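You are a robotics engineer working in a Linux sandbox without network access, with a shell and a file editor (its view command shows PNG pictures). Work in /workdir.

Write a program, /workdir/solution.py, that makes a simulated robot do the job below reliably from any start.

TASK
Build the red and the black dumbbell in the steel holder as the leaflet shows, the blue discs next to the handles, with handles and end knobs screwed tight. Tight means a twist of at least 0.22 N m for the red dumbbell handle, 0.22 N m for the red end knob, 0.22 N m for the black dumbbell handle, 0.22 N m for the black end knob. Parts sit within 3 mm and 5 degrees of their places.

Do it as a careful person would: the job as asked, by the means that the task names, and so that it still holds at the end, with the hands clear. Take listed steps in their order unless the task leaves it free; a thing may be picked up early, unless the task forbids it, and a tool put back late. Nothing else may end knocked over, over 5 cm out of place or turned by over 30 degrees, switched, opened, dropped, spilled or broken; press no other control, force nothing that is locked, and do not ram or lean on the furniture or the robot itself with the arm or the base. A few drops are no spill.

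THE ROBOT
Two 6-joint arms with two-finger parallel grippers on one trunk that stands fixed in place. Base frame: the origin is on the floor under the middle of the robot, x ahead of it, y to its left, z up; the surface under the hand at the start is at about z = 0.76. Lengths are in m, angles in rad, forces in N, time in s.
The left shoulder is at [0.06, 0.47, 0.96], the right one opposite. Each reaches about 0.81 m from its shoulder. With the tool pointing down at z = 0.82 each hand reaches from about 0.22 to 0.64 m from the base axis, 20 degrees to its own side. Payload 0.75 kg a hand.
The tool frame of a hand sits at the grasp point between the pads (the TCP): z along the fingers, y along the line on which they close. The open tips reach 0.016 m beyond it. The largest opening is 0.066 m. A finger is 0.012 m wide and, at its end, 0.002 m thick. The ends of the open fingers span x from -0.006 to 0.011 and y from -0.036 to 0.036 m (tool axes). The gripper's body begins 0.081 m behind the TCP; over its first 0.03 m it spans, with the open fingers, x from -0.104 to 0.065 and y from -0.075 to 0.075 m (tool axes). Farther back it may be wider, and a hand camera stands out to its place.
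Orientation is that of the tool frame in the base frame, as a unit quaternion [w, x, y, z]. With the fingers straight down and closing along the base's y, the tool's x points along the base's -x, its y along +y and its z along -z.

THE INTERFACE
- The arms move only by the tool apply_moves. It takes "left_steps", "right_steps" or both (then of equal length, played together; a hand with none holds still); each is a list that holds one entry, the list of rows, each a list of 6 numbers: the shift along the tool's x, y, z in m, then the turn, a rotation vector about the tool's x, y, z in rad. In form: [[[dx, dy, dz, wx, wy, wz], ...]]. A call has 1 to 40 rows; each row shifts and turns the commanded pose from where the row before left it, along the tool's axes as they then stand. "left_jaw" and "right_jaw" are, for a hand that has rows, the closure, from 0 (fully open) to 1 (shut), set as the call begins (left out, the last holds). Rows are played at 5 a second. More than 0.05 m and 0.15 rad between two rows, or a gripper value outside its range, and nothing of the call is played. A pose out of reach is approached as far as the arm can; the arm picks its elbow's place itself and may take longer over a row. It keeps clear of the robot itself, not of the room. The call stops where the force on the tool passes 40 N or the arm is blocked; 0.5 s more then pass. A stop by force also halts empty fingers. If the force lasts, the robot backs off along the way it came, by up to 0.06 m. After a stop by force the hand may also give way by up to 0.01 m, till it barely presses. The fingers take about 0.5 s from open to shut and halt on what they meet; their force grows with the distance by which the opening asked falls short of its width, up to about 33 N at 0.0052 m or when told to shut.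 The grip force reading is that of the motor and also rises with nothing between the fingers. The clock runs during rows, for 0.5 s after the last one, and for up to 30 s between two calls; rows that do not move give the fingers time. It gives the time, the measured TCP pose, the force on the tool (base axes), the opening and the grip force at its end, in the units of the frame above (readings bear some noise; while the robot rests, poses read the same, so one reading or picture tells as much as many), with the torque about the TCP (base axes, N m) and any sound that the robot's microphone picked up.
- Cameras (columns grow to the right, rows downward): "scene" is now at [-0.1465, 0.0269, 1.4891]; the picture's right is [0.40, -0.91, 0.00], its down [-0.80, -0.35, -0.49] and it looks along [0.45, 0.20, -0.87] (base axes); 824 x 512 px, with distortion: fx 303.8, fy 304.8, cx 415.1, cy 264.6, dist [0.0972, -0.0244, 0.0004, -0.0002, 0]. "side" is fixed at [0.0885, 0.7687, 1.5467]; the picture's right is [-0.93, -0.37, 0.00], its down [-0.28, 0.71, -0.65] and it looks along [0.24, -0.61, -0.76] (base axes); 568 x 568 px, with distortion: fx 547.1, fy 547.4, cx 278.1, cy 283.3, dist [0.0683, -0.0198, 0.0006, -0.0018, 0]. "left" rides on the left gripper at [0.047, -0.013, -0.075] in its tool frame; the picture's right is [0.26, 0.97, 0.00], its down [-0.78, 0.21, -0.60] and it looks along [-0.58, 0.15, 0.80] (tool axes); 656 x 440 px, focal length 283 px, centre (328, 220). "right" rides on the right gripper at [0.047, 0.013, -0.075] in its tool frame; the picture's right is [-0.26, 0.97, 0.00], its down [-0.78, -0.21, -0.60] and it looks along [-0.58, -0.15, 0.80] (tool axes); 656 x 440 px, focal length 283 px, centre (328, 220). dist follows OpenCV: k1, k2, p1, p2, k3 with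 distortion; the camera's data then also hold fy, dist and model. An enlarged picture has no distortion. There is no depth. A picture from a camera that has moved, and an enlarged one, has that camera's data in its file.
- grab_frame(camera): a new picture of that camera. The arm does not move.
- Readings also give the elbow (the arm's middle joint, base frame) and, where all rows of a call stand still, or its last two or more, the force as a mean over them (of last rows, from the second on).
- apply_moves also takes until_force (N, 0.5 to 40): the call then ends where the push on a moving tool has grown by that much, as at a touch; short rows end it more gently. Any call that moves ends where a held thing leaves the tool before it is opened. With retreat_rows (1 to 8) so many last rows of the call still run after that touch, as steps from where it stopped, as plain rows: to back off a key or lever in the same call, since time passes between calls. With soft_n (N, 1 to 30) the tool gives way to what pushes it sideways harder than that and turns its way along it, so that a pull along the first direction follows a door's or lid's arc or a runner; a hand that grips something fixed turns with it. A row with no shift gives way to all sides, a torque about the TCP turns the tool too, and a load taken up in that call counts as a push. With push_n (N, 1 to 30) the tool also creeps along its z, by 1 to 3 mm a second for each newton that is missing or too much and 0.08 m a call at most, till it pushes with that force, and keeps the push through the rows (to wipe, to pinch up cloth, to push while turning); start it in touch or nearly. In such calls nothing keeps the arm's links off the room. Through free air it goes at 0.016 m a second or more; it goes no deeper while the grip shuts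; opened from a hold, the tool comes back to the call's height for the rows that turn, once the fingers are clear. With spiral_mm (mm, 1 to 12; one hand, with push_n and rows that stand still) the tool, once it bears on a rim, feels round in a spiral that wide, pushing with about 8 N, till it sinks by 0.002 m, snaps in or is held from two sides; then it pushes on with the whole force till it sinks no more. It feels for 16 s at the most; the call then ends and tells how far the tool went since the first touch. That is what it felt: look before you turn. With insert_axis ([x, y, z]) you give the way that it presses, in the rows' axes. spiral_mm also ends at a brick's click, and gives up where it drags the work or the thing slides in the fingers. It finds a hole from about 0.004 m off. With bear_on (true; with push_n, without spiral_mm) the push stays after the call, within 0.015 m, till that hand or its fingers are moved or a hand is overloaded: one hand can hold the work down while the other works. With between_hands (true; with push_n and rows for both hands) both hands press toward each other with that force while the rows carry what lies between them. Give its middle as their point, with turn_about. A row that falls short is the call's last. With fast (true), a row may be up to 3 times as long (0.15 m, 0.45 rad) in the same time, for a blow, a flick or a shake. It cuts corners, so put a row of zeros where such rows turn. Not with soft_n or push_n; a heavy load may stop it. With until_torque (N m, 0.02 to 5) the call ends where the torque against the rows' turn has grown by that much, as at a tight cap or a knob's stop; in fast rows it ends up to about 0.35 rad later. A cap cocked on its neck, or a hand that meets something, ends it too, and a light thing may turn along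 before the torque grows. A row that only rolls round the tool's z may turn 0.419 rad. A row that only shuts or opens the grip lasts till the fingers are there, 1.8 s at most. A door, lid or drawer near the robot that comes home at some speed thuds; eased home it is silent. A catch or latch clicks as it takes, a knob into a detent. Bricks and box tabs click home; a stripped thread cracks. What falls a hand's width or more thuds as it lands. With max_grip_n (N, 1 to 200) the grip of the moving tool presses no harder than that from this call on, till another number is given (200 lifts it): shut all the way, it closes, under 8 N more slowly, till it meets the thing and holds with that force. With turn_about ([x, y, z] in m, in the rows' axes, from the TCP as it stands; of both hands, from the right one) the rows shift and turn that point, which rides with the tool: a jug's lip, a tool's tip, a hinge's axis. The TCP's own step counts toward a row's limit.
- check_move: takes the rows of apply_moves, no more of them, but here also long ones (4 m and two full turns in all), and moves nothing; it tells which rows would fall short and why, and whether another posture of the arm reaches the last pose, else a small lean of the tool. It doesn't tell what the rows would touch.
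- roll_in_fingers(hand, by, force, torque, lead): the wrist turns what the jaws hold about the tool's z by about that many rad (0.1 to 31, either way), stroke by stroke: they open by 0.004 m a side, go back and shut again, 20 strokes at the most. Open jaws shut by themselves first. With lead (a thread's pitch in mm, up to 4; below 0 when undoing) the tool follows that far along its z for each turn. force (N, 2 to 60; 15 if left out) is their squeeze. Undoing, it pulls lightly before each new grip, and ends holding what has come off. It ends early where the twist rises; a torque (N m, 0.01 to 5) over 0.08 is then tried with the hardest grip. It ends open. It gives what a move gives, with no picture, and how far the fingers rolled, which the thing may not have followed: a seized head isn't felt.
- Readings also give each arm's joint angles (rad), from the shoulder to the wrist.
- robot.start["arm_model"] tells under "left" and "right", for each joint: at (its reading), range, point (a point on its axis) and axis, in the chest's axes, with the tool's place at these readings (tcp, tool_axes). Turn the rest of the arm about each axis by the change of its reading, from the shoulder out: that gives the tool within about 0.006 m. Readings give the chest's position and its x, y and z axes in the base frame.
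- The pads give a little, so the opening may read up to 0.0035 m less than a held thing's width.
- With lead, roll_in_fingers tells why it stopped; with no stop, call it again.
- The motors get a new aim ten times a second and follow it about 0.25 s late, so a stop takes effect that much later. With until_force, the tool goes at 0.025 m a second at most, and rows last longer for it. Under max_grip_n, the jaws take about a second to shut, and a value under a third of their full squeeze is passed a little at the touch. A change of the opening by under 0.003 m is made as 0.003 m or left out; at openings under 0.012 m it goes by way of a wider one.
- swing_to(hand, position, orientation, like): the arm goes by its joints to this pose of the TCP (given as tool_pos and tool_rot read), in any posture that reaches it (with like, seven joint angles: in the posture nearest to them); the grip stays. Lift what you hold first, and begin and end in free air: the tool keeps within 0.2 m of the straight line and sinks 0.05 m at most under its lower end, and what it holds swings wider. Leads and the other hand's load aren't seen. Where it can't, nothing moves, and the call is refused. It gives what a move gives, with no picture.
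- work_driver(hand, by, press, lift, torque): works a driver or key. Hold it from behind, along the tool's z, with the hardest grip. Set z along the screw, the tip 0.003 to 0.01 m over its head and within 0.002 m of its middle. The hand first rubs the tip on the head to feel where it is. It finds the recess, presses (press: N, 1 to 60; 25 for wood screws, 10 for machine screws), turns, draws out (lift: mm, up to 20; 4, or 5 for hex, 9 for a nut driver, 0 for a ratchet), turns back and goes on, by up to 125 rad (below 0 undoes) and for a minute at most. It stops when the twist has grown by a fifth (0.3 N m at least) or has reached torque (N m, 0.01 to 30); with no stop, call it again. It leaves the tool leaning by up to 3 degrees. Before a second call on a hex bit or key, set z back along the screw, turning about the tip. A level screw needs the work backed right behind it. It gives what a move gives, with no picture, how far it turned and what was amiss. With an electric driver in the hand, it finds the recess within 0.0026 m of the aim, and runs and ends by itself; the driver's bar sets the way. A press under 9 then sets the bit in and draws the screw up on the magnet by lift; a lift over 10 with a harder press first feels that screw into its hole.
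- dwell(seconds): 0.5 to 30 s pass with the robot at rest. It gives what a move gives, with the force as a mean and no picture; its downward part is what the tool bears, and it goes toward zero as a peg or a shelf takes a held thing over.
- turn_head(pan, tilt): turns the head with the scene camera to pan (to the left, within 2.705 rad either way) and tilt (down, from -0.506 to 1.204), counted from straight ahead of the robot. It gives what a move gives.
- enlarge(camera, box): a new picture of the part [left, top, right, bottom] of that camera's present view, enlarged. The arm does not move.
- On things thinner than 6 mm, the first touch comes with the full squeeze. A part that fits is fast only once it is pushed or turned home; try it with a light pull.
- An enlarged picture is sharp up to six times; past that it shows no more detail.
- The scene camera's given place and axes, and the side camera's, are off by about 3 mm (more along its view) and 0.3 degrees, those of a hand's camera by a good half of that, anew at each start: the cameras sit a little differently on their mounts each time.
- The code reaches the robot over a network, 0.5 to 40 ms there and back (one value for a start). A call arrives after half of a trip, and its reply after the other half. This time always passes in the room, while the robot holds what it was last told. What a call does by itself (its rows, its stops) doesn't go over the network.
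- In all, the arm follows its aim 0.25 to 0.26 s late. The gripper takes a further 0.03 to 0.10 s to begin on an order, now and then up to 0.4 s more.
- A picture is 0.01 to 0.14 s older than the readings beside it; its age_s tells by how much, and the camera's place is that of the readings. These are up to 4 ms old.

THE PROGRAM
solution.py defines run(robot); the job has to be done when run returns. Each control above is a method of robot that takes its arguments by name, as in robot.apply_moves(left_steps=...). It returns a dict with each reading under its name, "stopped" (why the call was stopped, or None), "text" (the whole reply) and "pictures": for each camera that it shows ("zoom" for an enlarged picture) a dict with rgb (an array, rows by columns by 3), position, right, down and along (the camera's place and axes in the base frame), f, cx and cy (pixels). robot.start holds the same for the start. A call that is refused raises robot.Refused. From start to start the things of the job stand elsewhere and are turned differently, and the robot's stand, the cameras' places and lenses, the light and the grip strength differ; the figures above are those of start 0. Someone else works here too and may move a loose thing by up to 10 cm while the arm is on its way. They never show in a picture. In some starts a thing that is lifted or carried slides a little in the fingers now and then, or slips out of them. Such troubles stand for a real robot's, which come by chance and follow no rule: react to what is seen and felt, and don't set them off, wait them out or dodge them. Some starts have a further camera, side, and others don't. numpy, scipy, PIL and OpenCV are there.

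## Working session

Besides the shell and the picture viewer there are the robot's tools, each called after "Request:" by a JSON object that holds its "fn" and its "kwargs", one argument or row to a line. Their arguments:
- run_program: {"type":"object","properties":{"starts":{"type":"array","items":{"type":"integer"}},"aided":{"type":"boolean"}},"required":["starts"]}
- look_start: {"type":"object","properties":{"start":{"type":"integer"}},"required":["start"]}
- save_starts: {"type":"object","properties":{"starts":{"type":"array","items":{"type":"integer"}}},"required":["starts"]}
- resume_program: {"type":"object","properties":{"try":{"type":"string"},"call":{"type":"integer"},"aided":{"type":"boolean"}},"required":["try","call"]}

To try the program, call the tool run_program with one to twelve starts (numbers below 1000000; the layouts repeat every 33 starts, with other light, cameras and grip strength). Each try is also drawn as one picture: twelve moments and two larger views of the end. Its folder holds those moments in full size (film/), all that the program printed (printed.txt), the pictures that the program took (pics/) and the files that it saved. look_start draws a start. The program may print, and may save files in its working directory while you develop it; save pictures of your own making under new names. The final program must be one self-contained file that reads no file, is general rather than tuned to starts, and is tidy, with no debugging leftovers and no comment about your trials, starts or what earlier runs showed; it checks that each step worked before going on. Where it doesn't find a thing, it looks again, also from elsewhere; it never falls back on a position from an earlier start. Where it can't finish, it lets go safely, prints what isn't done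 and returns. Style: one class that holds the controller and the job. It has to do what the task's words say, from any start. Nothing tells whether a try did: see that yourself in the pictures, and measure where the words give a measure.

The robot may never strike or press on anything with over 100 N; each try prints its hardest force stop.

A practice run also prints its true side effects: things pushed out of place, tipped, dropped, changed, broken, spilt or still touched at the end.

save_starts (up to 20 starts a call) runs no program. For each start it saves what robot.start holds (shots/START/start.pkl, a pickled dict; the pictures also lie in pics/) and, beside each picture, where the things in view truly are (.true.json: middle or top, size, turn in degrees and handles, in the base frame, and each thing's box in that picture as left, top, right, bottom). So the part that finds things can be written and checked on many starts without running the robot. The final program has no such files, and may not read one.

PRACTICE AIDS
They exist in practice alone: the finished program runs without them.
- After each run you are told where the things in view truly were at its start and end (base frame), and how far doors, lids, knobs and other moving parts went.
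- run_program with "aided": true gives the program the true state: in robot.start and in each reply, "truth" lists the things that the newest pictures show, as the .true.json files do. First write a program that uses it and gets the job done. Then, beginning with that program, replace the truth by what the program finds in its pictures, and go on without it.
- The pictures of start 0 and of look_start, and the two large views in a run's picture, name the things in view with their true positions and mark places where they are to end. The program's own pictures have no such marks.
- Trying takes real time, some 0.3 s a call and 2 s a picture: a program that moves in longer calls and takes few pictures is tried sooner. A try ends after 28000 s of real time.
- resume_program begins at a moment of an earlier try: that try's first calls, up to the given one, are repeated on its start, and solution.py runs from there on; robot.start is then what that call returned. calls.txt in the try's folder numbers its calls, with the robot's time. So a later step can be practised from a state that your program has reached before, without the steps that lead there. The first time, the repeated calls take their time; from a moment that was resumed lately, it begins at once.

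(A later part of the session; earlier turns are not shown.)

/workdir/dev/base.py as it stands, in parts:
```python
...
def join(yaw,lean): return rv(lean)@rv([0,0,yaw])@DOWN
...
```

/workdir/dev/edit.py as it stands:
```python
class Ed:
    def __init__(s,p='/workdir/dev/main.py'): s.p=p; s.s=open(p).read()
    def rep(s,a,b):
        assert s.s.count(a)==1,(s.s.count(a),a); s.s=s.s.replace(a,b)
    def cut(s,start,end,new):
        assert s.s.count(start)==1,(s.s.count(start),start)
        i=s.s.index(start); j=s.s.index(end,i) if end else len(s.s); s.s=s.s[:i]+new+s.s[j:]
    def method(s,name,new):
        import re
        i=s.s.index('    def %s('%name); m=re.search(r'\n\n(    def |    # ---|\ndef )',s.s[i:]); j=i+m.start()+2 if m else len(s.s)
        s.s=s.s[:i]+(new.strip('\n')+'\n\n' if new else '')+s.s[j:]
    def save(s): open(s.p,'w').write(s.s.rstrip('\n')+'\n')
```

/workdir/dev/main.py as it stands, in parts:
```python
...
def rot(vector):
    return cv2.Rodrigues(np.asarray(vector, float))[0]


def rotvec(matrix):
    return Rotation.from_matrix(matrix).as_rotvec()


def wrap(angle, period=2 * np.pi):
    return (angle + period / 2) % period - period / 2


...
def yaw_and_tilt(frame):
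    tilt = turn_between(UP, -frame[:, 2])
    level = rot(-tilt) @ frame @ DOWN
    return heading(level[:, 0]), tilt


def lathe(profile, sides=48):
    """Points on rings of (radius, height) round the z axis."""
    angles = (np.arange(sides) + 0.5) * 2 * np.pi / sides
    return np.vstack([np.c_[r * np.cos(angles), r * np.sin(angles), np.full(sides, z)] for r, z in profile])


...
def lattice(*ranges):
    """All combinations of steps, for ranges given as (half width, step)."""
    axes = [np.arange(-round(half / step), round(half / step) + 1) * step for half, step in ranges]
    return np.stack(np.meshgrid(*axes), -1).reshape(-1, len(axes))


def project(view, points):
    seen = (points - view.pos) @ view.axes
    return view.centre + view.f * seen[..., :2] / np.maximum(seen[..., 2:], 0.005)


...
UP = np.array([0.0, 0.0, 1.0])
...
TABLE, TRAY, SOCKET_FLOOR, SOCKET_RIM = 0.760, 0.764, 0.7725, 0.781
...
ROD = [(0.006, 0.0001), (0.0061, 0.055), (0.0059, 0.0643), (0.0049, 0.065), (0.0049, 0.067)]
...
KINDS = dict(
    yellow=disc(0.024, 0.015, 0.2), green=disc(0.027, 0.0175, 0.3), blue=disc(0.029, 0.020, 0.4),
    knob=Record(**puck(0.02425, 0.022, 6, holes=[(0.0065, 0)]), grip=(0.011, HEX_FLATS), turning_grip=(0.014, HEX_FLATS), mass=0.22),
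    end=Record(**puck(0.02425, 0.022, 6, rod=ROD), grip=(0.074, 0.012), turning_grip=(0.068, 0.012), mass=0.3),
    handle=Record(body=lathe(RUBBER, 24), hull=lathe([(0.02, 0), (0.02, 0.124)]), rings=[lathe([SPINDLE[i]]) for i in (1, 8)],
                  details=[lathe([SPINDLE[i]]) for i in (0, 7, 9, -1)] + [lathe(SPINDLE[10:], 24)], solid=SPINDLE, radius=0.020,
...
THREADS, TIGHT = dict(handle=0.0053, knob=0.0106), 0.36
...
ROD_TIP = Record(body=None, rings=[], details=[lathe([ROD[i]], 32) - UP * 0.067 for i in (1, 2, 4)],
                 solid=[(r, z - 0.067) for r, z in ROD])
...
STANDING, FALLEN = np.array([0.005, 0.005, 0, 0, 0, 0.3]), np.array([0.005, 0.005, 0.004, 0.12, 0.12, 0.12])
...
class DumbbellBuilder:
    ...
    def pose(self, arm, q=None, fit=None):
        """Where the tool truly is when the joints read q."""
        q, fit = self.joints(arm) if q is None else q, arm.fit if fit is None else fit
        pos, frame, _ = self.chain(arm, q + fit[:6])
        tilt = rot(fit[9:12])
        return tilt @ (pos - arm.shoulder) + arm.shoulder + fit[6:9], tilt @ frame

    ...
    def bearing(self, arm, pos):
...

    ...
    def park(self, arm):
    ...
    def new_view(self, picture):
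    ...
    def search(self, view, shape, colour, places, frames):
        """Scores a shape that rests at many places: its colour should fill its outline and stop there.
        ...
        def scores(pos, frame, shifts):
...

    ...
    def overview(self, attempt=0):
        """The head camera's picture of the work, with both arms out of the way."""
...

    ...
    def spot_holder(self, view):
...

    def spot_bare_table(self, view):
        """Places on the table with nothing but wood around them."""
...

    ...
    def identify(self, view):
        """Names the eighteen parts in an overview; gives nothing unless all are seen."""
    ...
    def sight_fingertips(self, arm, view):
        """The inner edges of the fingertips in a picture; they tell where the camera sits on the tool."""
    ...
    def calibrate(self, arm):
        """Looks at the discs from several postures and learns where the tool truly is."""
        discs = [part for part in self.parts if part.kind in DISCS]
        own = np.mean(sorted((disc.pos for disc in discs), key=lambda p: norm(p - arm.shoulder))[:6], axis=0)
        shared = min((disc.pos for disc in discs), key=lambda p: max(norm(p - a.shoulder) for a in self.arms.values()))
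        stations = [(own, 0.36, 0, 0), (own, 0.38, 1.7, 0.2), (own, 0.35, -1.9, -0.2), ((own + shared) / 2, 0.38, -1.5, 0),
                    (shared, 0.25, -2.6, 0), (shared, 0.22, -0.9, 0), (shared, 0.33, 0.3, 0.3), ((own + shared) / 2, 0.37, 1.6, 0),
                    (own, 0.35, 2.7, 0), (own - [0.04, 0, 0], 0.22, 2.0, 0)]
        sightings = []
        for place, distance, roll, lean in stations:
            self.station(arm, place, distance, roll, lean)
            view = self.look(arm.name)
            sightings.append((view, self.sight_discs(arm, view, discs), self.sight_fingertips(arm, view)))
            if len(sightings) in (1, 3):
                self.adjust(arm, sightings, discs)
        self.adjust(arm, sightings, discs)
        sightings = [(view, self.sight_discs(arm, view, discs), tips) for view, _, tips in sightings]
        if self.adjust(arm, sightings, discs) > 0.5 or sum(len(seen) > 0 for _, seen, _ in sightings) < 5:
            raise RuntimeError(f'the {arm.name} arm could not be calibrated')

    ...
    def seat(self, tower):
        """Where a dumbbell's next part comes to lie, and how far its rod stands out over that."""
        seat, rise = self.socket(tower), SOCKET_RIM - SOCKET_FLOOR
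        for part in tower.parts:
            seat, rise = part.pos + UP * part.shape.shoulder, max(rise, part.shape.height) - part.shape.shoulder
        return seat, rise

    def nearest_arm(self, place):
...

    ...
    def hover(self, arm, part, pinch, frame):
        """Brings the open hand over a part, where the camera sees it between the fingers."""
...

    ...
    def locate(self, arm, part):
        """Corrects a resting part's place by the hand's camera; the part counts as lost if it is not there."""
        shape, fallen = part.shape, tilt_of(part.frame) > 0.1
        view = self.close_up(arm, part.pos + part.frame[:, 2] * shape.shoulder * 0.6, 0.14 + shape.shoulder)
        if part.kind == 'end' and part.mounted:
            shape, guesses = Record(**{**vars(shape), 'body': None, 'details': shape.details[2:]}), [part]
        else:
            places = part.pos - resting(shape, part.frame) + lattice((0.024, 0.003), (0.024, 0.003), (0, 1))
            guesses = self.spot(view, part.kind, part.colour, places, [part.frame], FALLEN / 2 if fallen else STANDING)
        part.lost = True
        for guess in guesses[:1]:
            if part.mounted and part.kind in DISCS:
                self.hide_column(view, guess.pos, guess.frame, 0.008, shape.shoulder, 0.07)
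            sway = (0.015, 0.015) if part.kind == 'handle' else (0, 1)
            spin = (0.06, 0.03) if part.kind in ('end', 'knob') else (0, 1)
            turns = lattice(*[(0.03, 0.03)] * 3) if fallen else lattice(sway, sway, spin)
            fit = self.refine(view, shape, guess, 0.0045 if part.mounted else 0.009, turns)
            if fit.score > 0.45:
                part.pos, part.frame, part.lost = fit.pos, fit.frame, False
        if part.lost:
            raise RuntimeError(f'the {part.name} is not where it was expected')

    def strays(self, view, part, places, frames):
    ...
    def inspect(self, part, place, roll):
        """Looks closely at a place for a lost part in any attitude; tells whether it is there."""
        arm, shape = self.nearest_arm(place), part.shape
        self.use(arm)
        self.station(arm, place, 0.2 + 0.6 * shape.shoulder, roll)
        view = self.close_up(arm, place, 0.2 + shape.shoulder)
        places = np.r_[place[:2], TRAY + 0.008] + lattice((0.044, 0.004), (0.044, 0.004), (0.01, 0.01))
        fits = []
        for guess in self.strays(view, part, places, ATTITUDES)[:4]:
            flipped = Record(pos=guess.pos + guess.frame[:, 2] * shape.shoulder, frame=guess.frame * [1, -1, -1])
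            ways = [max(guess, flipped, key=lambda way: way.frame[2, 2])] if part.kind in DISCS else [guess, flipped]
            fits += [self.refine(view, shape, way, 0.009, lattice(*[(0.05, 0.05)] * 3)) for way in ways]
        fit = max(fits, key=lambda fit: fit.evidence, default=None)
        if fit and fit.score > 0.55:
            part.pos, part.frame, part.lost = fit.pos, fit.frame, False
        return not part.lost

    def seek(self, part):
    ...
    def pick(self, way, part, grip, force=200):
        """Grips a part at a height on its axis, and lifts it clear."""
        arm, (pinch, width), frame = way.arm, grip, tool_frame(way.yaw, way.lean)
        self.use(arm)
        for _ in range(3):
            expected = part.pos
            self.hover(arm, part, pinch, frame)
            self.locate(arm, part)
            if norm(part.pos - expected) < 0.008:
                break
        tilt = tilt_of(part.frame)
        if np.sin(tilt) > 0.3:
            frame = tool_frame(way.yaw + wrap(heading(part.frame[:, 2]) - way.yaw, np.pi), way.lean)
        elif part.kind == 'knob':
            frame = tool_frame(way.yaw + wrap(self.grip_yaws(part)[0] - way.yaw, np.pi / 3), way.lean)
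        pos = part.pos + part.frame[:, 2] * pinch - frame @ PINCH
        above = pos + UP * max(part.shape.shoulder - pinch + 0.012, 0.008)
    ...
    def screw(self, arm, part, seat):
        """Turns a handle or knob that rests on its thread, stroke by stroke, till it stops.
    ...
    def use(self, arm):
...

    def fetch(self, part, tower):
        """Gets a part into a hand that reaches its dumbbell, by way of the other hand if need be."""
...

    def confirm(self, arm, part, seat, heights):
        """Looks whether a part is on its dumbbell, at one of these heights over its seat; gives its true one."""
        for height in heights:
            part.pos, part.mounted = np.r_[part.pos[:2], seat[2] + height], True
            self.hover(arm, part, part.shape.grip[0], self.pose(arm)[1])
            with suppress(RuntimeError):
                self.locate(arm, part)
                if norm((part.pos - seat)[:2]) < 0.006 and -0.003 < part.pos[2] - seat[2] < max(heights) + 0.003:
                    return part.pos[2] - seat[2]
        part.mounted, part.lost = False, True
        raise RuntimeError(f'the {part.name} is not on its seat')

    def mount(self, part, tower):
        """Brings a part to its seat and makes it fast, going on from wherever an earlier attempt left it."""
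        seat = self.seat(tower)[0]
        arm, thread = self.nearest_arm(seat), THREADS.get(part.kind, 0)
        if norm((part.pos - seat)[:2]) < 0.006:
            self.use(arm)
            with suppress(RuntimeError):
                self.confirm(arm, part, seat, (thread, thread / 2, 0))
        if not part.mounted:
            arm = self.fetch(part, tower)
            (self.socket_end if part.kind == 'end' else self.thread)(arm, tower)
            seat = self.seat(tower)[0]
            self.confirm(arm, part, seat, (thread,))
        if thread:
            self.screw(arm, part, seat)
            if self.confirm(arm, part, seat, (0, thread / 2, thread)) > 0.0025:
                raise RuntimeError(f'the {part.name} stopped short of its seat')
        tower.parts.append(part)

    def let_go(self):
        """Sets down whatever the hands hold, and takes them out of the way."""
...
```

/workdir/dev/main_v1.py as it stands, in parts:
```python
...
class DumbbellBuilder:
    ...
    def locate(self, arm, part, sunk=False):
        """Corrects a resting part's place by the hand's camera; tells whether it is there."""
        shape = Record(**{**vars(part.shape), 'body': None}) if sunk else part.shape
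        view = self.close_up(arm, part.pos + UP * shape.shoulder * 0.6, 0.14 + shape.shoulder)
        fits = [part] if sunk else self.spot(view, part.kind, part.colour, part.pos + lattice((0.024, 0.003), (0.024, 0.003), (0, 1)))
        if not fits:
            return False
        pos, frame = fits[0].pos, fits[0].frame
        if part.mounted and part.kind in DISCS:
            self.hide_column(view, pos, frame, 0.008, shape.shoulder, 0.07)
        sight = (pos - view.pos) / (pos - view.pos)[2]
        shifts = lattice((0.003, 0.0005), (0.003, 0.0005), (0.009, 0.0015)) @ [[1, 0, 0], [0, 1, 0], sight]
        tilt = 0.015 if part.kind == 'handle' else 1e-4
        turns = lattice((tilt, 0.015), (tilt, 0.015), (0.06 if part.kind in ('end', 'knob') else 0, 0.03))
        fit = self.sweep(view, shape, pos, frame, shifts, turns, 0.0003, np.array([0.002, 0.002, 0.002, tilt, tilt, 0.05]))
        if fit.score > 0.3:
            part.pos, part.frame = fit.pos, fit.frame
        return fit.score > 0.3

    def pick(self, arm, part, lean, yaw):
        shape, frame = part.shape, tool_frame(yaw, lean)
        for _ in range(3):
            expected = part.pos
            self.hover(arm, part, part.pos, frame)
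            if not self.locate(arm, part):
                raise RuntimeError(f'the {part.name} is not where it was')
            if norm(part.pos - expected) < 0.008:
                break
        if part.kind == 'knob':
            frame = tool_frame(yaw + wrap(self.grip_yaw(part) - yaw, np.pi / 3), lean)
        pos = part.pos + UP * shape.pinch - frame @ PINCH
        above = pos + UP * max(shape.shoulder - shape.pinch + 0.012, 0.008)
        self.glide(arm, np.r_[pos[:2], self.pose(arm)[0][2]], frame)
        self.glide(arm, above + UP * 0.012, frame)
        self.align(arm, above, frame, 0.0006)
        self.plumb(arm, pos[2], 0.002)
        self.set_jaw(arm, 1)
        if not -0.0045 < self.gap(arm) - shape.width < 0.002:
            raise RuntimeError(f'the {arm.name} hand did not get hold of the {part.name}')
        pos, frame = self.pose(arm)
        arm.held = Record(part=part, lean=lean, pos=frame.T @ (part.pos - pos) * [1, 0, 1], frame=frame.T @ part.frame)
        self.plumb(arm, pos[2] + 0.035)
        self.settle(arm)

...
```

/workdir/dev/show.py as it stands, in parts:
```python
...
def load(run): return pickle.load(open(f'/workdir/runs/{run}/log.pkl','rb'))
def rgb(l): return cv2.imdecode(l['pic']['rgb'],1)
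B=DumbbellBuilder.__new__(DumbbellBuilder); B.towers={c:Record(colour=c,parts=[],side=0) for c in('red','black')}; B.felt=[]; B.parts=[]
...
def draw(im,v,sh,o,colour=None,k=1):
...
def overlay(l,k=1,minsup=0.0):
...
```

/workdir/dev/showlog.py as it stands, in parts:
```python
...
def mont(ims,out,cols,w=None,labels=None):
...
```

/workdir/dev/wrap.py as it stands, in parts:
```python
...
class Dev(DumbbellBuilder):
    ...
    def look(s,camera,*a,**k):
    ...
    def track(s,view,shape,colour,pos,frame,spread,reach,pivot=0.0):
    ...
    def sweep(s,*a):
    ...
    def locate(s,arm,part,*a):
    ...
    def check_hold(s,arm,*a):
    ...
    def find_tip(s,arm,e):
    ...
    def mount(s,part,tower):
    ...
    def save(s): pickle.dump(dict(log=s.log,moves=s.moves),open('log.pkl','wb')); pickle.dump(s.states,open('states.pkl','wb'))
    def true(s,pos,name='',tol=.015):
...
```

```bash
cd /workdir; python3 - <<'EOF'
import sys; sys.path.insert(0,'dev')
from edit import Ed
e=Ed()
e.method('overview','''    def overview(self, attempt=0):
        """The head camera's picture of the work, with both arms out of the way."""
        for arm in self.arms.values():
            self.park(arm)
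        middle = np.array([0.42, self.holder.pos[1] if self.holder else 0.04, TABLE])
        self.reply = self.robot.turn_head(pan=0.8 * middle[1] + 0.15 * np.sin(2 * attempt), tilt=0.9)
        view = self.new_view(self.robot.grab_frame(camera='scene')['pictures']['scene'])
        return self.look('scene', project(view, middle), view.f * (1.4 + 0.15 * attempt))
''')
e.save()
EOF
cat > dev/t1.py <<'EOF'
import sys,time,glob; sys.path.insert(0,'/workdir/dev')
from show import *
for run in sorted(glob.glob('runs/027_*')):
    L=load(run[5:])['log']; l=[l for l in L[:4] if l['cam']=='scene'][-1]; v=view(l); t0=time.time()
    B.holder=B.spot_holder(v); P=B.identify(v); T=l['truth']
    H=[t for t in T if 'holder' in t['name']][0]
    print(run,len(P),'holder',(B.holder.pos-H['centre'])[:2]*1000,'%.2f'%B.holder.support,'bare',len(B.spot_bare_table(v)),'t %.1f'%(time.time()-t0))
    e=[]
    for p in P:
        t=min(T,key=lambda t:norm((np.array(t['centre'])-p.pos)[:2])); d=(p.pos-t['centre'])[:2]*1000
        if norm(d)<40: e.append('%s %.1f'%(p.kind[:2],norm(d)))
    k,en,h=[[p for p in P if p.name=='black '+n][0].pos for n in('knob','end','handle')]
    print('   ',' '.join(e),'black handle vs row',(h-(2*en-k))[:2]*1000)
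    for l in L[4:]:
        if l['cam']=='scene':
            v=view(l); h=B.spot_holder(v);H=[t for t in l['truth'] if 'holder' in t['name']]; print('   late holder',h and H and ((h.pos-H[0]['centre'])[:2]*1000,h.support))
EOF
python3 dev/t1.py
cat > dev/t2.py <<'EOF'
# replays locate on all logged locate pictures
import sys,time,glob; sys.path.insert(0,'/workdir/dev')
from show import *
from wrap import Dev,Spy
D=Dev.__new__(Dev); ims=[]; names=[]; D.robot=Record(truth=None); D.score=0
def kind_of(sh): return min(KINDS,key=lambda k:abs(KINDS[k].radius-sh.radius)+abs(KINDS[k].height-sh.height))
for run in sys.argv[1:]:
    L=load(run)['log']
    for i,l in enumerate(L):
        if l['tag']!='locate' or not l['tracks']: continue
        t0=l['tracks'][0]; t1=l['tracks'][-1]; kind=kind_of(t0['shape']); colour=t0['colour'] or 'red'
        v=view(l); old=t1['out']; l['tracks']=[]; D.log=[l]; D.close_up=lambda *a:v; D.robot.truth=l['truth']
        mounted=old.pos[2]>.769 and norm((old.pos-np.array([t for t in L[0]['truth'] if 'holder' in t['name']][0]['centre']))[:2])<.08
        part=Record(name=f'{colour} {kind}',kind=kind,colour=colour,shape=KINDS[kind],pos=np.r_[old.pos[:2]+[.002,-.002],old.pos[2]],frame=old.frame if kind=='end' and mounted else np.eye(3),mounted=mounted,lost=False)
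        tt=time.time()
        try: DumbbellBuilder.locate(D,l['arm'],part)
        except RuntimeError: pass
        c=part.pos+part.frame[:,2]*part.shape.height/2; t=D.true(c); d=(part.pos-old.pos)*1000
        bad=part.lost or norm(d)>1 or D.score<.6
        if bad: print(run,i,part.name,mounted,not part.lost,'%.2f'%D.score,'old %.2f'%getattr(old,'score',0),d,t and (c-t['centre'])*1000,'%.1fs'%(time.time()-tt)); ims.append(overlay(l)); names.append(f'{run} {i}')
mont(ims[:24],'dev/m1.png',6,320,names[:24])
EOF
python3 dev/t2.py 027_start0 027_start1 027_start19 027_start2 027_start24 027_start4
```

```text
runs/027_start0 18 holder [ 1.18 -0.2 ] 0.98 bare 100 t 5.1
    en 1.2 ha 0.8 en 1.8 ye 0.7 ye 0.9 ye 1.9 ye 2.0 gr 0.6 gr 0.9 gr 1.5 gr 1.6 bl 1.3 bl 1.2 bl 1.6 bl 1.5 black handle vs row [0.09 0.3 ]
   late holder (array([ 1.71, -0.27]), np.float64(0.7261904761904762))
runs/027_start1 18 holder [-4.66 -3.18] 0.87 bare 150 t 4.3
    en 10.5 ha 12.1 en 4.3 ye 11.0 ye 9.8 ye 4.8 ye 3.7 gr 11.6 gr 10.4 gr 4.1 gr 3.9 bl 8.6 bl 9.1 bl 4.8 bl 4.1 black handle vs row [-0.    0.34]
   late holder (array([-4.94, -2.94]), np.float64(0.6607142857142857))
runs/027_start19 18 holder [-5.71 -8.11] 0.88 bare 122 t 4.9
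    en 13.0 ha 14.1 en 9.6 ye 12.4 ye 11.6 ye 9.1 ye 8.6 gr 13.4 gr 12.3 gr 9.0 gr 8.1 bl 10.8 bl 11.4 bl 8.5 bl 8.2 black handle vs row [-0.04  0.51]
runs/027_start2 18 holder [ 1.57 -7.06] 0.92 bare 131 t 4.9
    en 8.2 ha 7.4 en 9.0 ye 9.0 ye 8.3 ye 8.2 ye 9.4 gr 8.6 gr 7.7 gr 8.7 gr 9.3 bl 7.6 bl 7.1 bl 8.3 bl 8.8 black handle vs row [-12.17  46.28]
   late holder (array([ 2.88, -6.79]), np.float64(0.6309523809523809))
runs/027_start24 18 holder [0.65 2.6 ] 0.81 bare 77 t 4.6
    en 2.3 ha 2.4 en 2.6 ye 3.0 ye 2.8 ye 2.3 ye 3.0 gr 2.6 gr 2.6 gr 2.7 gr 3.1 bl 2.7 bl 3.1 bl 2.5 bl 2.7 black handle vs row [-3.7  35.79]
   late holder (array([0.87, 2.9 ]), np.float64(0.7857142857142857))
runs/027_start4 18 holder [2.14 3.72] 0.81 bare 149 t 5.4
    en 3.7 ha 3.2 en 4.2 ye 3.1 ye 3.6 ye 4.2 ye 4.3 gr 3.1 gr 3.1 gr 4.3 gr 4.2 bl 3.6 bl 3.4 bl 4.1 bl 4.3 black handle vs row [-0.14  0.15]
027_start0 25 red end True True 0.85 old 0.90 [-0.13  0.13  1.16] [0.45 0.   0.71] 0.1s
027_start0 33 red end True True 0.83 old 0.82 [-0.11  0.11  0.99] [ 1.08 -0.56  1.05] 0.1s
027_start0 71 red handle True True 0.81 old 0.85 [-0.11  0.11  5.69] [ 0.93 -0.14  0.19] 0.4s
027_start1 26 red end True True 0.71 old 0.79 [ 0.01 -0.56 -2.08] [-8.07 -3.93  7.31] 0.1s
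027_start1 74 red handle True True 0.84 old 0.85 [ 0.09 -0.06  5.23] [-5.86 -4.29 -0.27] 0.4s
027_start1 83 black handle True True 0.86 old 0.85 [-0.01  0.06  5.63] None 0.4s
027_start1 126 red knob True False 0.87 old 0.94 [ 2. -2.  0.] None 0.1s
027_start1 127 black knob False True 0.84 old 0.31 [ 2.73  4.92 -0.12] None 0.3s
027_start19 34 red end True True 0.70 old 0.73 [ 0.51 -0.07 -3.71] [-8.56 -8.2   6.42] 0.1s
027_start19 72 red handle True True 0.82 old 0.83 [0.08 0.01 5.66] [-5.99 -8.38  0.16] 0.4s
027_start19 85 black handle True True 0.82 old 0.86 [-0.05  0.03  6.42] None 0.4s
027_start19 123 red knob True False 0.89 old 0.92 [ 2. -2.  0.] None 0.1s
027_start19 130 black knob True False 0.85 old 0.90 [ 2. -2.  0.] None 0.1s
027_start2 25 red end True True 0.74 old 0.76 [ 0.93 -0.7  -4.  ] [-1.17 -7.8   5.14] 0.1s
027_start2 71 red handle True True 0.81 old 0.85 [-0.02 -0.08  6.02] [ 0.75 -7.66  0.52] 0.4s
027_start2 81 black handle True True 0.78 old 0.82 [-0.06  0.04  5.9 ] None 0.4s
027_start2 126 red knob True False 0.88 old 0.95 [ 2. -2.  0.] None 0.1s
027_start4 79 red handle True True 0.88 old 0.87 [-0.06  0.    6.35] [0.98 2.86 0.85] 0.3s
027_start4 84 black handle True True 0.84 old 0.86 [-0.05  0.02  6.47] None 0.6s
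027_start4 128 red knob True False 0.85 old 0.93 [ 2. -2.  0.] None 0.1s
027_start4 133 black knob True False 0.87 old 0.94 [ 2. -2.  0.] None 0.1s
```

```bash
cd /workdir; python3 dev/show.py 027_start19 4 450 raw 121 122 123 124 128 129 130 131; python3 - <<'EOF'
import sys,glob; sys.path.insert(0,'/workdir/dev')
from show import *
L=load('027_start19')['log']
for i in range(118,len(L)): l=L[i]; print(i,l['tag'],[(t['pos']*1000,t['out'].pos*1000,round(t['out'].support,2)) for t in l['tracks'][-1:]])
EOF
```

```text
118 locate [(array([ 504.45,  151.02, 1008.14]), array([ 503.66,  151.39, 1009.79]), np.float64(0.94))]
119 locate [(array([488.95, 388.61, 763.97]), array([488.98, 388.63, 763.86]), np.float64(0.96))]
120 check_hold [(array([ 3.26,  0.5 , 18.89]), array([ 3.31,  0.35, 18.88]), np.float64(0.92))]
121 find_tip [(array([ 401.73,  204.85, 1038.  ]), array([ 401.37,  204.55, 1040.14]), np.float64(0.78))]
122 check_hold [(array([ 3.31,  0.35, 18.88]), array([ 3.31,  0.33, 18.86]), np.float64(0.91))]
123 locate [(array([ 401.5 ,  204.59, 1034.24]), array([ 401.51,  204.59, 1023.5 ]), np.float64(0.89))]
124 locate [(array([487.6 ,  14.62, 763.25]), array([487.79,  14.62, 763.04]), np.float64(0.93))]
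125 check_hold [(array([ 5.83,  0.5 , 21.71]), array([ 5.61,  0.31, 21.97]), np.float64(0.9))]
126 find_tip [(array([ 504.26,  150.79, 1038.  ]), array([ 503.48,  151.19, 1039.51]), np.float64(0.8))]
127 check_hold [(array([ 5.1 ,  0.31, 22.97]), array([ 5.61,  0.32, 22.01]), np.float64(0.85))]
128 find_tip [(array([ 503.48,  150.89, 1039.51]), array([ 503.29,  150.88, 1040.04]), np.float64(0.72))]
129 check_hold [(array([ 5.61,  0.32, 22.01]), array([ 5.56,  0.33, 22.06]), np.float64(0.82))]
130 locate [(array([ 504.87,  150.39, 1032.83]), array([ 504.  ,  150.79, 1023.5 ]), np.float64(0.95))]
```

View /workdir/dev/m1.png

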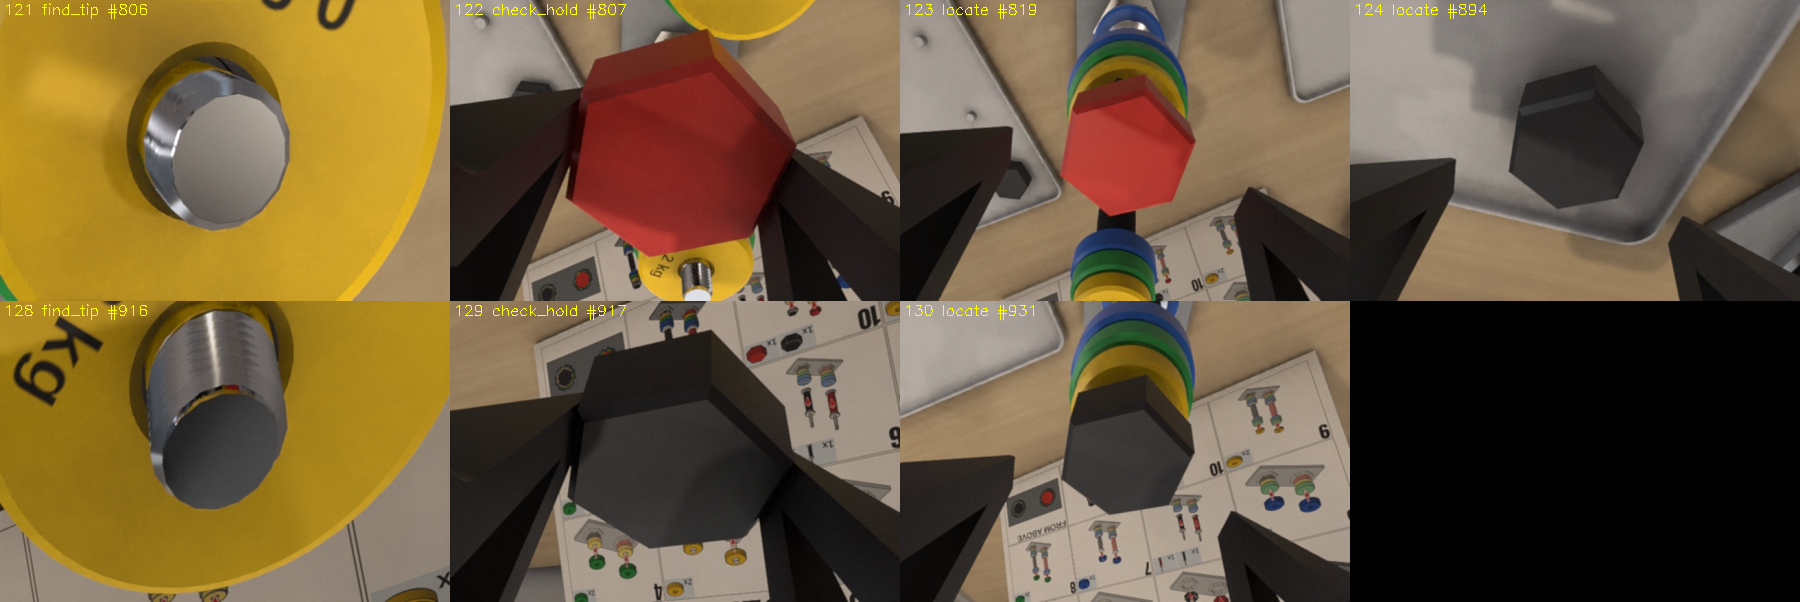

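```bash
cd /workdir; python3 - <<'EOF'
import sys; sys.path.insert(0,'dev')
from edit import Ed
e=Ed()
e.rep('''            seat, rise = part.pos + UP * part.shape.shoulder, max(rise, part.shape.height) - part.shape.shoulder''',
'''            seat, rise = np.r_[part.pos[:2], seat[2] + part.shape.shoulder], max(rise, part.shape.height) - part.shape.shoulder''')
e.method('confirm','''    def confirm(self, arm, part, seat, heights):
        """Looks whether a part is on its dumbbell, at about one of these heights over its seat; gives the true one."""
        frame, slack = self.pose(arm)[1], 0.007 if part.kind == 'end' else 0.0035
        inward = -np.sign(wrap(yaw_and_tilt(frame)[0] - self.bearing(arm, seat)))
        for roll, height in product((0, 0.7 * inward), heights):
            part.pos, part.mounted = seat + UP * height, True
            part.frame = self.holder.frame if part.kind == 'end' else np.eye(3)
            self.hover(arm, part, part.shape.grip[0], rot(UP * roll) @ frame)
            if self.locate(arm, part) and norm((part.pos - seat)[:2]) < 0.006 and -slack < part.pos[2] - seat[2] < max(heights) + slack:
                return part.pos[2] - seat[2]
        part.mounted, part.lost = False, True
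''')
e.method('mount','''    def mount(self, part, tower):
        """Brings a part to its seat and makes it fast, going on from wherever an earlier attempt left it."""
        seat = self.seat(tower)[0]
        arm, thread = self.nearest_arm(seat), THREADS.get(part.kind, 0)
        if part.mounted or part.lost and norm((part.pos - seat)[:2]) < 0.02:
            self.use(arm)
            self.confirm(arm, part, seat, {thread, thread / 2, 0})
        if not part.mounted:
            arm = self.fetch(part, tower)
            (self.socket_end if part.kind == 'end' else self.thread)(arm, tower)
            seat = self.seat(tower)[0]
            if self.confirm(arm, part, seat, [thread]) is None:
                raise RuntimeError(f'the {part.name} is not on its seat')
        if thread:
            self.screw(arm, part, seat)
            height = self.confirm(arm, part, seat, [0, thread / 2, thread])
            if height is None or height > 0.0025:
                raise RuntimeError(f'the {part.name} stopped short of its seat')
        tower.parts.append(part)
''')
e.rep("self.confirm(arm, part, seat, {thread, thread / 2, 0})","self.confirm(arm, part, seat, np.unique([thread, thread / 2, 0]))")
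e.rep('''        """Corrects a resting part's place by the hand's camera; the part counts as lost if it is not there."""''',
'''        """Corrects a resting part's place by the hand's camera; tells whether it is there."""''')
e.rep('''        if part.lost:
            raise RuntimeError(f'the {part.name} is not where it was expected')
''','''        return not part.lost
''')
e.rep('''            self.locate(arm, part)
            if norm(part.pos - expected)''','''            if not self.locate(arm, part):
                raise RuntimeError(f'the {part.name} is not where it was expected')
            if norm(part.pos - expected)''')
e.rep('''        sightings = []
        for place, distance''','''        sightings, arm.fit = [], np.zeros(18)
        for place, distance''')
e.save()
EOF
python3 - <<'EOF'
import re
s=open('/workdir/dev/t2.py').read()
s=s.replace("old.pos[2]],frame","(SOCKET_FLOOR if kind=='end' else old.pos[2]+THREADS.get(kind,0)) if mounted else old.pos[2]],frame")
s=s.replace("d=(part.pos-old.pos)*1000","d=(part.pos-old.pos-UP*THREADS.get(kind,0)*mounted)*1000").replace("bad=part.lost or","bad=part.lost or kind=='end' and mounted or")
open('/workdir/dev/t2.py','w').write(s)
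EOF
python3 dev/t2.py 027_start0 027_start1 027_start19 027_start2 027_start24 027_start4; cat solution.py
```

```text
027_start0 25 red end True True 0.85 old 0.90 [-0.13  0.14  1.16] [0.45 0.01 0.72] 0.1s
027_start0 33 red end True True 0.83 old 0.82 [-0.11  0.11  0.98] [ 1.08 -0.56  1.04] 0.1s
027_start1 26 red end True True 0.83 old 0.79 [ 3.11 -1.31 -9.42] [-4.96 -4.68 -0.04] 0.1s
027_start1 34 red end True True 0.85 old 0.86 [-0.06  0.01  0.3 ] [-4.29 -4.07 -0.02] 0.1s
027_start1 127 black knob False True 0.84 old 0.31 [ 2.73  4.92 -0.12] None 0.3s
027_start19 26 red end True True 0.83 old 0.88 [-0.08 -0.03  0.43] [-5.46 -8.33  0.2 ] 0.1s
027_start19 34 red end True True 0.80 old 0.73 [ 3.27 -0.23 -9.99] [-5.8  -8.36  0.14] 0.1s
027_start19 85 black handle True True 0.83 old 0.86 [-0.03  0.02  1.04] None 0.4s
027_start2 25 red end True True 0.86 old 0.76 [ 3.35 -0.97 -9.07] [ 1.24 -8.06  0.07] 0.1s
027_start2 33 red end True True 0.81 old 0.87 [-0.03  0.01  0.12] [ 1.85 -7.2   0.59] 0.1s
027_start2 134 black knob True False 0.80 old 0.91 [ 2. -2. -0.] None 0.1s
027_start24 26 red end True True 0.88 old 0.87 [-0.14  0.01  0.91] [0.53 1.86 0.4 ] 0.1s
027_start4 30 red end True True 0.87 old 0.94 [-0.02 -0.03  0.18] [0.99 3.06 0.48] 0.1s
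027_start4 35 red end True True 0.80 old 0.79 [ 0.03 -0.01 -0.38] [1.6  2.81 0.26] 0.1s
027_start4 79 red handle True True 0.87 old 0.87 [-0.08 -0.04  1.18] [0.93 2.81 0.98] 0.4s
027_start4 84 black handle True True 0.84 old 0.86 [-0.06  0.03  1.11] None 0.5s
import sys; sys.path.insert(0,'/workdir/dev')
from wrap import *
def run(robot): go(robot)
```

```bash
cd /workdir; python3 - <<'EOF'
import sys,glob; sys.path.insert(0,'/workdir/dev')
from show import *
l=load('027_start2')['log'][134]; v=view(l); p=l['tracks'][-1]['out'].pos+UP*.0106; sh=KINDS['knob']
places=p+lattice((0.024, 0.003), (0.024, 0.003), (0, 1))
S=B.search(v,sh,'black',places,[np.eye(3)]); print([(s[0],(s[1]-p)*1000) for s in S])
im=rgb(l)
for s in S[:1]:
  for spin in(0,np.pi/6):
    f=B.track(v,sh,'black',s[1],rot(UP*spin),STANDING,.005,.011); print(f.support,(f.pos-p)*1000); draw(im,v,sh,f,'black')
mont([im,np.dstack([(v.masks['black']*200).astype(np.uint8)]*3)],'dev/m1.png',2,656)
EOF
```

```text
[(np.float64(0.6973878396238183), array([-3.,  0.,  0.]))]
0.15625 [-4.18  1.84  0.  ]
0.21875 [-1.96  1.06  0.  ]
```

View /workdir/dev/m1.png

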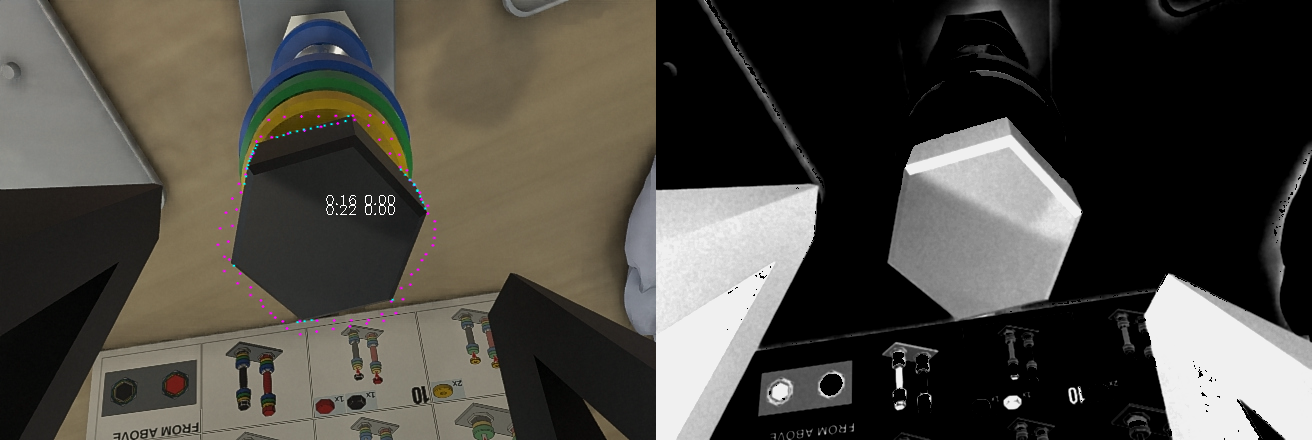

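```bash
cd /workdir; python3 - <<'EOF'
import sys; sys.path.insert(0,'dev')
from edit import Ed
e=Ed()
e.rep("[part.frame], FALLEN / 2 if fallen else STANDING)","[part.frame], FALLEN / 2 if fallen else RAISED)")
e.rep("STANDING, FALLEN = np.array([0.005, 0.005, 0, 0, 0, 0.3]), np.array([0.005, 0.005, 0.004, 0.12, 0.12, 0.12])",
"STANDING, RAISED, FALLEN = np.array([[0.005, 0.005, 0, 0, 0, 0.3], [0.005, 0.005, 0.003, 0, 0, 0.3], [0.005, 0.005, 0.004, 0.12, 0.12, 0.12]])")
e.save()
EOF
python3 dev/t2.py 027_start0 027_start1 027_start19 027_start2 027_start24 027_start4 | grep -v "red end True True 0.8"
cat > dev/t3.py <<'EOF'
# replays check_hold / find_tip / calibration on logged pictures
import sys,time,glob; sys.path.insert(0,'/workdir/dev')
from show import *
from wrap import Dev,Spy
D=Dev.__new__(Dev); ims=[]; names=[]; D.robot=Record(truth=None); D.score=0
for run in sys.argv[1:]:
    L=load(run)['log']; S=[]
    for i,l in enumerate(L):
        if l['tag']=='check_hold':
            arm=l['arm']; h=arm.held; h.part.shape=KINDS[h.part.kind]; h.pinch=h.part.shape.grip[0]; old=l['tracks'][-1]['out']; p0=h.pos
            v=view(l); l['tracks']=[]; D.log=[l]; D.close_up=lambda *a:v; D.pose=lambda a:l['pose']; tt=time.time()
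            DumbbellBuilder.check_hold(D,arm); d=(h.pos-old.pos)*1000; r=np.degrees(rotvec(h.frame@old.frame.T)); S.append(D.score)
            if norm(d)>.7 or D.score<.65 or norm(r)>1.5: print(run,i,h.part.name,'%.2f old %.2f'%(D.score,old.score),d,r,'%.1fs'%(time.time()-tt)); ims.append(overlay(l)); names.append(f'{run} {i}')
        if l['tag']=='find_tip':
            v=view(l); e=l['tracks'][0]['pos']; old=l['tracks'][-1]['out']; l['tracks']=[]; D.log=[l]; D.close_up=lambda *a:v
            r=DumbbellBuilder.find_tip(D,l['arm'],np.r_[e[:2]+.002,old.pos[2]])
            if r is None or norm(r-old.pos)>.0003 or D.score<.55: print(run,i,'tip %.2f old %.2f'%(D.score,old.score),r is not None and (r-old.pos)*1000)
        if l['tag']=='calibrate':
            v=view(l); print(len(B.sight_fingertips(l['arm'],v)[0]),end=' ')
    print(run,'hold scores min %.2f med %.2f'%(min(S),np.median(S)))
if ims: mont(ims[:24],'dev/m1.png',6,320,names[:24])
EOF
python3 dev/t3.py 027_start0 027_start1 027_start19 027_start2 027_start24 027_start4
```

```text
027_start1 127 black knob False True 0.84 old 0.31 [ 2.73  4.92 -0.12] None 0.2s
027_start19 85 black handle True True 0.84 old 0.86 [-0.07  0.03  1.11] None 0.3s
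027_start2 134 black knob True True 0.86 old 0.91 [  0.    -0.01 -10.6 ] None 0.2s
027_start4 79 red handle True True 0.86 old 0.87 [-0.05 -0.03  1.07] [0.98 2.84 0.87] 0.3s
027_start4 84 black handle True True 0.83 old 0.86 [-0.06  0.01  1.04] None 0.4s
10 5 6 6 10 7 10 10 10 10 6 10 10 9 6 8 10 6 9 10 027_start0 hold scores min 0.80 med 0.91
10 10 10 5 9 10 10 8 10 10 10 10 10 10 5 9 10 6 10 10 027_start1 hold scores min 0.76 med 0.90
9 10 10 9 9 10 10 10 10 10 10 8 10 9 6 9 10 5 10 10 027_start19 103 tip 0.50 old 0.46 [-8.54  9.39  0.  ]
027_start19 hold scores min 0.77 med 0.90
10 5 9 7 10 9 10 7 10 10 10 9 10 10 9 7 10 9 8 10 027_start2 91 tip 0.53 old 0.53 [0. 0. 0.]
027_start2 hold scores min 0.76 med 0.90
10 4 7 5 10 6 10 8 10 10 9 9 10 10 9 8 10 9 8 10 027_start24 hold scores min 0.82 med 0.85
10 10 10 8 8 10 10 10 9 7 8 6 10 10 8 10 10 7 10 10 027_start4 hold scores min 0.78 med 0.89
```

```bash
cd /workdir; python3 - <<'EOF'
import sys,glob; sys.path.insert(0,'/workdir/dev')
from show import *
from wrap import Dev
D=Dev.__new__(Dev); ims=[]
for run,i in(('027_start19',103),('027_start2',91),('027_start19',105)):
    l=load(run)['log'][i]; print(l['tag']); 
    if l['tag']!='find_tip': continue
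    old=l['tracks'][-1]['out']; e=l['tracks'][0]['pos']; im=rgb(l); v=view(l); draw(im,v,ROD_TIP,old); ims.append(im)
    l['tracks']=[]; D.log=[l]; D.close_up=lambda *a:v; DumbbellBuilder.find_tip(D,l['arm'],np.r_[e[:2]+.002,old.pos[2]]); ims.append(overlay(l))
mont(ims,'dev/m1.png',4,450)
EOF
grep -n -B3 -A12 "tip 0.46" runs/027_start19/printed.txt
```

```text
find_tip
find_tip
locate
327-     plumb 35 lag -2.6 [-1.79  1.54]
328-    gap 0.0533
329-    hold True 0.92 [10.51  0.39 24.43] d [-0.41  0.39  0.02] [-0.33 -0.08 -0.  ] err [-5.92 -8.45 -0.15] 1
330:    tip 0.46 [-0.37 -0.46 -0.04]
331-    hold True 0.96 [10.49  0.38 24.48] d [-0.02 -0.01  0.05] [ 0.02 -0.07 -0.  ] err [-5.89 -8.39  0.28] 1
332-     align 2 [-0.22  0.21 -0.14] [-0.1  -0.18 -0.37]
333-     plumb -14 lag 1.6 [0.35 0.13]
334-     plumb -40 lag 2.6 [0.22 0.11]
335-     plumb 26 lag 0.9 [-1.17  1.55]
336-    locate green disc of the black dumbbell True 0.91 moved [ 0.98 -0.61  0.11] err [-6.26 -7.7   0.49]
337-  placed green disc of the black dumbbell True [-0.64  0.22  0.74]
338-#720 t=1663 14 red yellow
339-   pick left yellow disc of the red dumbbell lean 0 roll 0
340-    locate yellow disc of the red dumbbell True 0.91 moved [-1.39  2.4  -0.39] err [-6.21 -8.14  0.1 ]
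341-     align 2 [ 0.27 -0.54  0.1 ] [ 0.06 -0.17 -0.23]
342-     plumb -17 lag -0.4 [ 0.05 -0.11]
```

View /workdir/dev/m1.png

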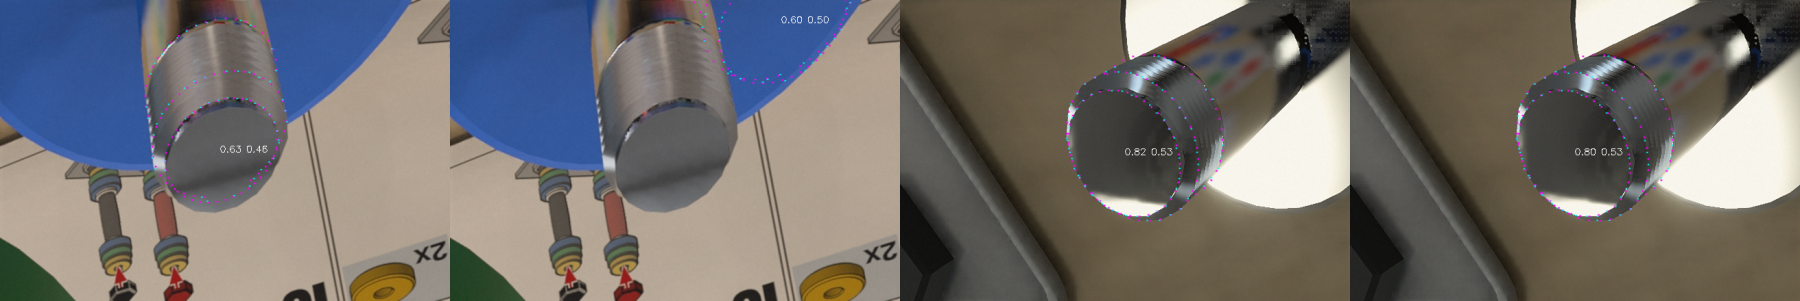

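```bash
cd /workdir; python3 - <<'EOF'
import sys; sys.path.insert(0,'dev')
from edit import Ed
e=Ed()
e.rep('''            total, count = values[..., 0] @ (x * x - y * y) + values[..., 1] @ (2 * x * y), np.maximum(values[..., 2].sum(1), 0.4 * len(x))
            return total / count, total - 0.4 * count
''','''            return values[..., 0] @ (x * x - y * y) + values[..., 1] @ (2 * x * y), np.maximum(values[..., 2].sum(1), 0.4 * len(x))
''')
e.rep('''            score = scores(place, turned, shifts)[0]
''','''            score = np.subtract(*scores(place, turned, shifts) * np.array([[1], [0.2]]))
''')
e.rep('''            score = np.subtract(*scores(place, turned, shifts) * np.array([[1], [0.2]]))
            best = max(best, (score.max(), place + shifts[score.argmax()], turned), key=lambda tried: tried[0])
''','''            found, sought = tally(place, turned, shifts)
            merit = found - 0.2 * sought
            best = max(best, (merit.max(), place + shifts[merit.argmax()], turned), key=lambda tried: tried[0])
''')
e.rep("        def scores(pos, frame, shifts):","        def tally(pos, frame, shifts):")
e.rep('''        fit.score, fit.evidence = np.ravel(scores(fit.pos, fit.frame, np.zeros((1, 3))))
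''','''        found, sought = np.ravel(tally(fit.pos, fit.frame, np.zeros((1, 3))))
        fit.score, fit.evidence = found / sought, found - 0.4 * sought
''')
e.save()
EOF
cat > dev/t4.py <<'EOF'
import sys,time,glob; sys.path.insert(0,'/workdir/dev')
from show import *
V=[]
for run in sorted(glob.glob('runs/027_*')):
    L=load(run[5:])['log']
    for i,l in enumerate(L):
        if l['tag']=='find_tip':
            old=l['tracks'][-1]['out']; v=view(l); v.masks=None; z=.8615 if old.pos[2]<.9 else 1.038
            d=old.pos-v.pos; V.append((run[9:],i,v,v.pos+d*(z-v.pos[2])/d[2]))
V=V[::2]; print(len(V))
def test(prof,idx,sides=32,zs=(0,),pr=False):
    sh=Record(body=None,rings=[],details=[lathe([prof[i]],sides)-UP*.067 for i in idx],solid=[(r,z-.067) for r,z in prof]); R=[]
    for run,i,v,p in V:
        d=(p-v.pos)/(p-v.pos)[2]; sh_=lattice((.0015,.0003),(.0015,.0003),(0,1))
        fs=[B.sweep(v,sh,p+d*z,np.eye(3),sh_,np.zeros((1,3)),.0002,np.array([.001,.001,0,0,0,0])) for z in zs]
        k=int(np.argmax([f.score for f in fs])); R.append((fs[k].score,zs[k]*1000,p[2]>.9))
    R=np.array(R); return R
R=test(ROD,(1,2,4),zs=np.arange(-4,6.1,1)/1000)
for u in(0,1): print(u,R[R[:,2]==u,1],R[R[:,2]==u,0].mean())
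for rt,rc,zc,rs,zs in[(.0049,.0059,.0643,.0061,.055),(.0050,.0059,.0643,.0061,.055),(.0051,.0059,.0643,.0061,.055),(.0050,.006,.0643,.0061,.055),(.0050,.006,.065,.0061,.055),(.0050,.006,.066,.0061,.055),(.0050,.006,.0643,.006,.055),(.0050,.006,.0643,.0062,.055),(.0050,.006,.0643,.0061,.056),(.0050,.006,.0643,.0061,.054)]:
    R=test([(0.006, 0.0001),(rs,zs),(rc,zc),(rt,min(zc+.0007,.0669)),(rt,.067)],(1,2,4)); print(rt,rc,zc,rs,zs,[(R[R[:,2]==u,0].mean().round(3),R[R[:,2]==u,0].min().round(2)) for u in(0,1)])
EOF
python3 dev/t4.py
```

```text
39
0 [2. 4. 2. 6. 3. 2. 3. 6. 2. 4. 2. 6. 6. 2. 4. 5. 6. 3. 6. 3. 6.] 0.7584036520930241
1 [2. 4. 1. 2. 2. 1. 4. 6. 6. 6. 4. 4. 6. 2. 3. 4. 5. 5.] 0.7270124750690787
0.0049 0.0059 0.0643 0.0061 0.055 [(np.float64(0.708), np.float64(0.53)), (np.float64(0.668), np.float64(0.44))]
0.005 0.0059 0.0643 0.0061 0.055 [(np.float64(0.709), np.float64(0.52)), (np.float64(0.669), np.float64(0.42))]
0.0051 0.0059 0.0643 0.0061 0.055 [(np.float64(0.69), np.float64(0.49)), (np.float64(0.663), np.float64(0.45))]
0.005 0.006 0.0643 0.0061 0.055 [(np.float64(0.733), np.float64(0.55)), (np.float64(0.693), np.float64(0.46))]
0.005 0.006 0.065 0.0061 0.055 [(np.float64(0.739), np.float64(0.61)), (np.float64(0.695), np.float64(0.52))]
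0.005 0.006 0.066 0.0061 0.055 [(np.float64(0.706), np.float64(0.59)), (np.float64(0.667), np.float64(0.52))]
0.005 0.006 0.0643 0.006 0.055 [(np.float64(0.717), np.float64(0.5)), (np.float64(0.675), np.float64(0.43))]
0.005 0.006 0.0643 0.0062 0.055 [(np.float64(0.744), np.float64(0.61)), (np.float64(0.704), np.float64(0.5))]
0.005 0.006 0.0643 0.0061 0.056 [(np.float64(0.705), np.float64(0.51)), (np.float64(0.665), np.float64(0.47))]
0.005 0.006 0.0643 0.0061 0.054 [(np.float64(0.751), np.float64(0.67)), (np.float64(0.718), np.float64(0.5))]
```

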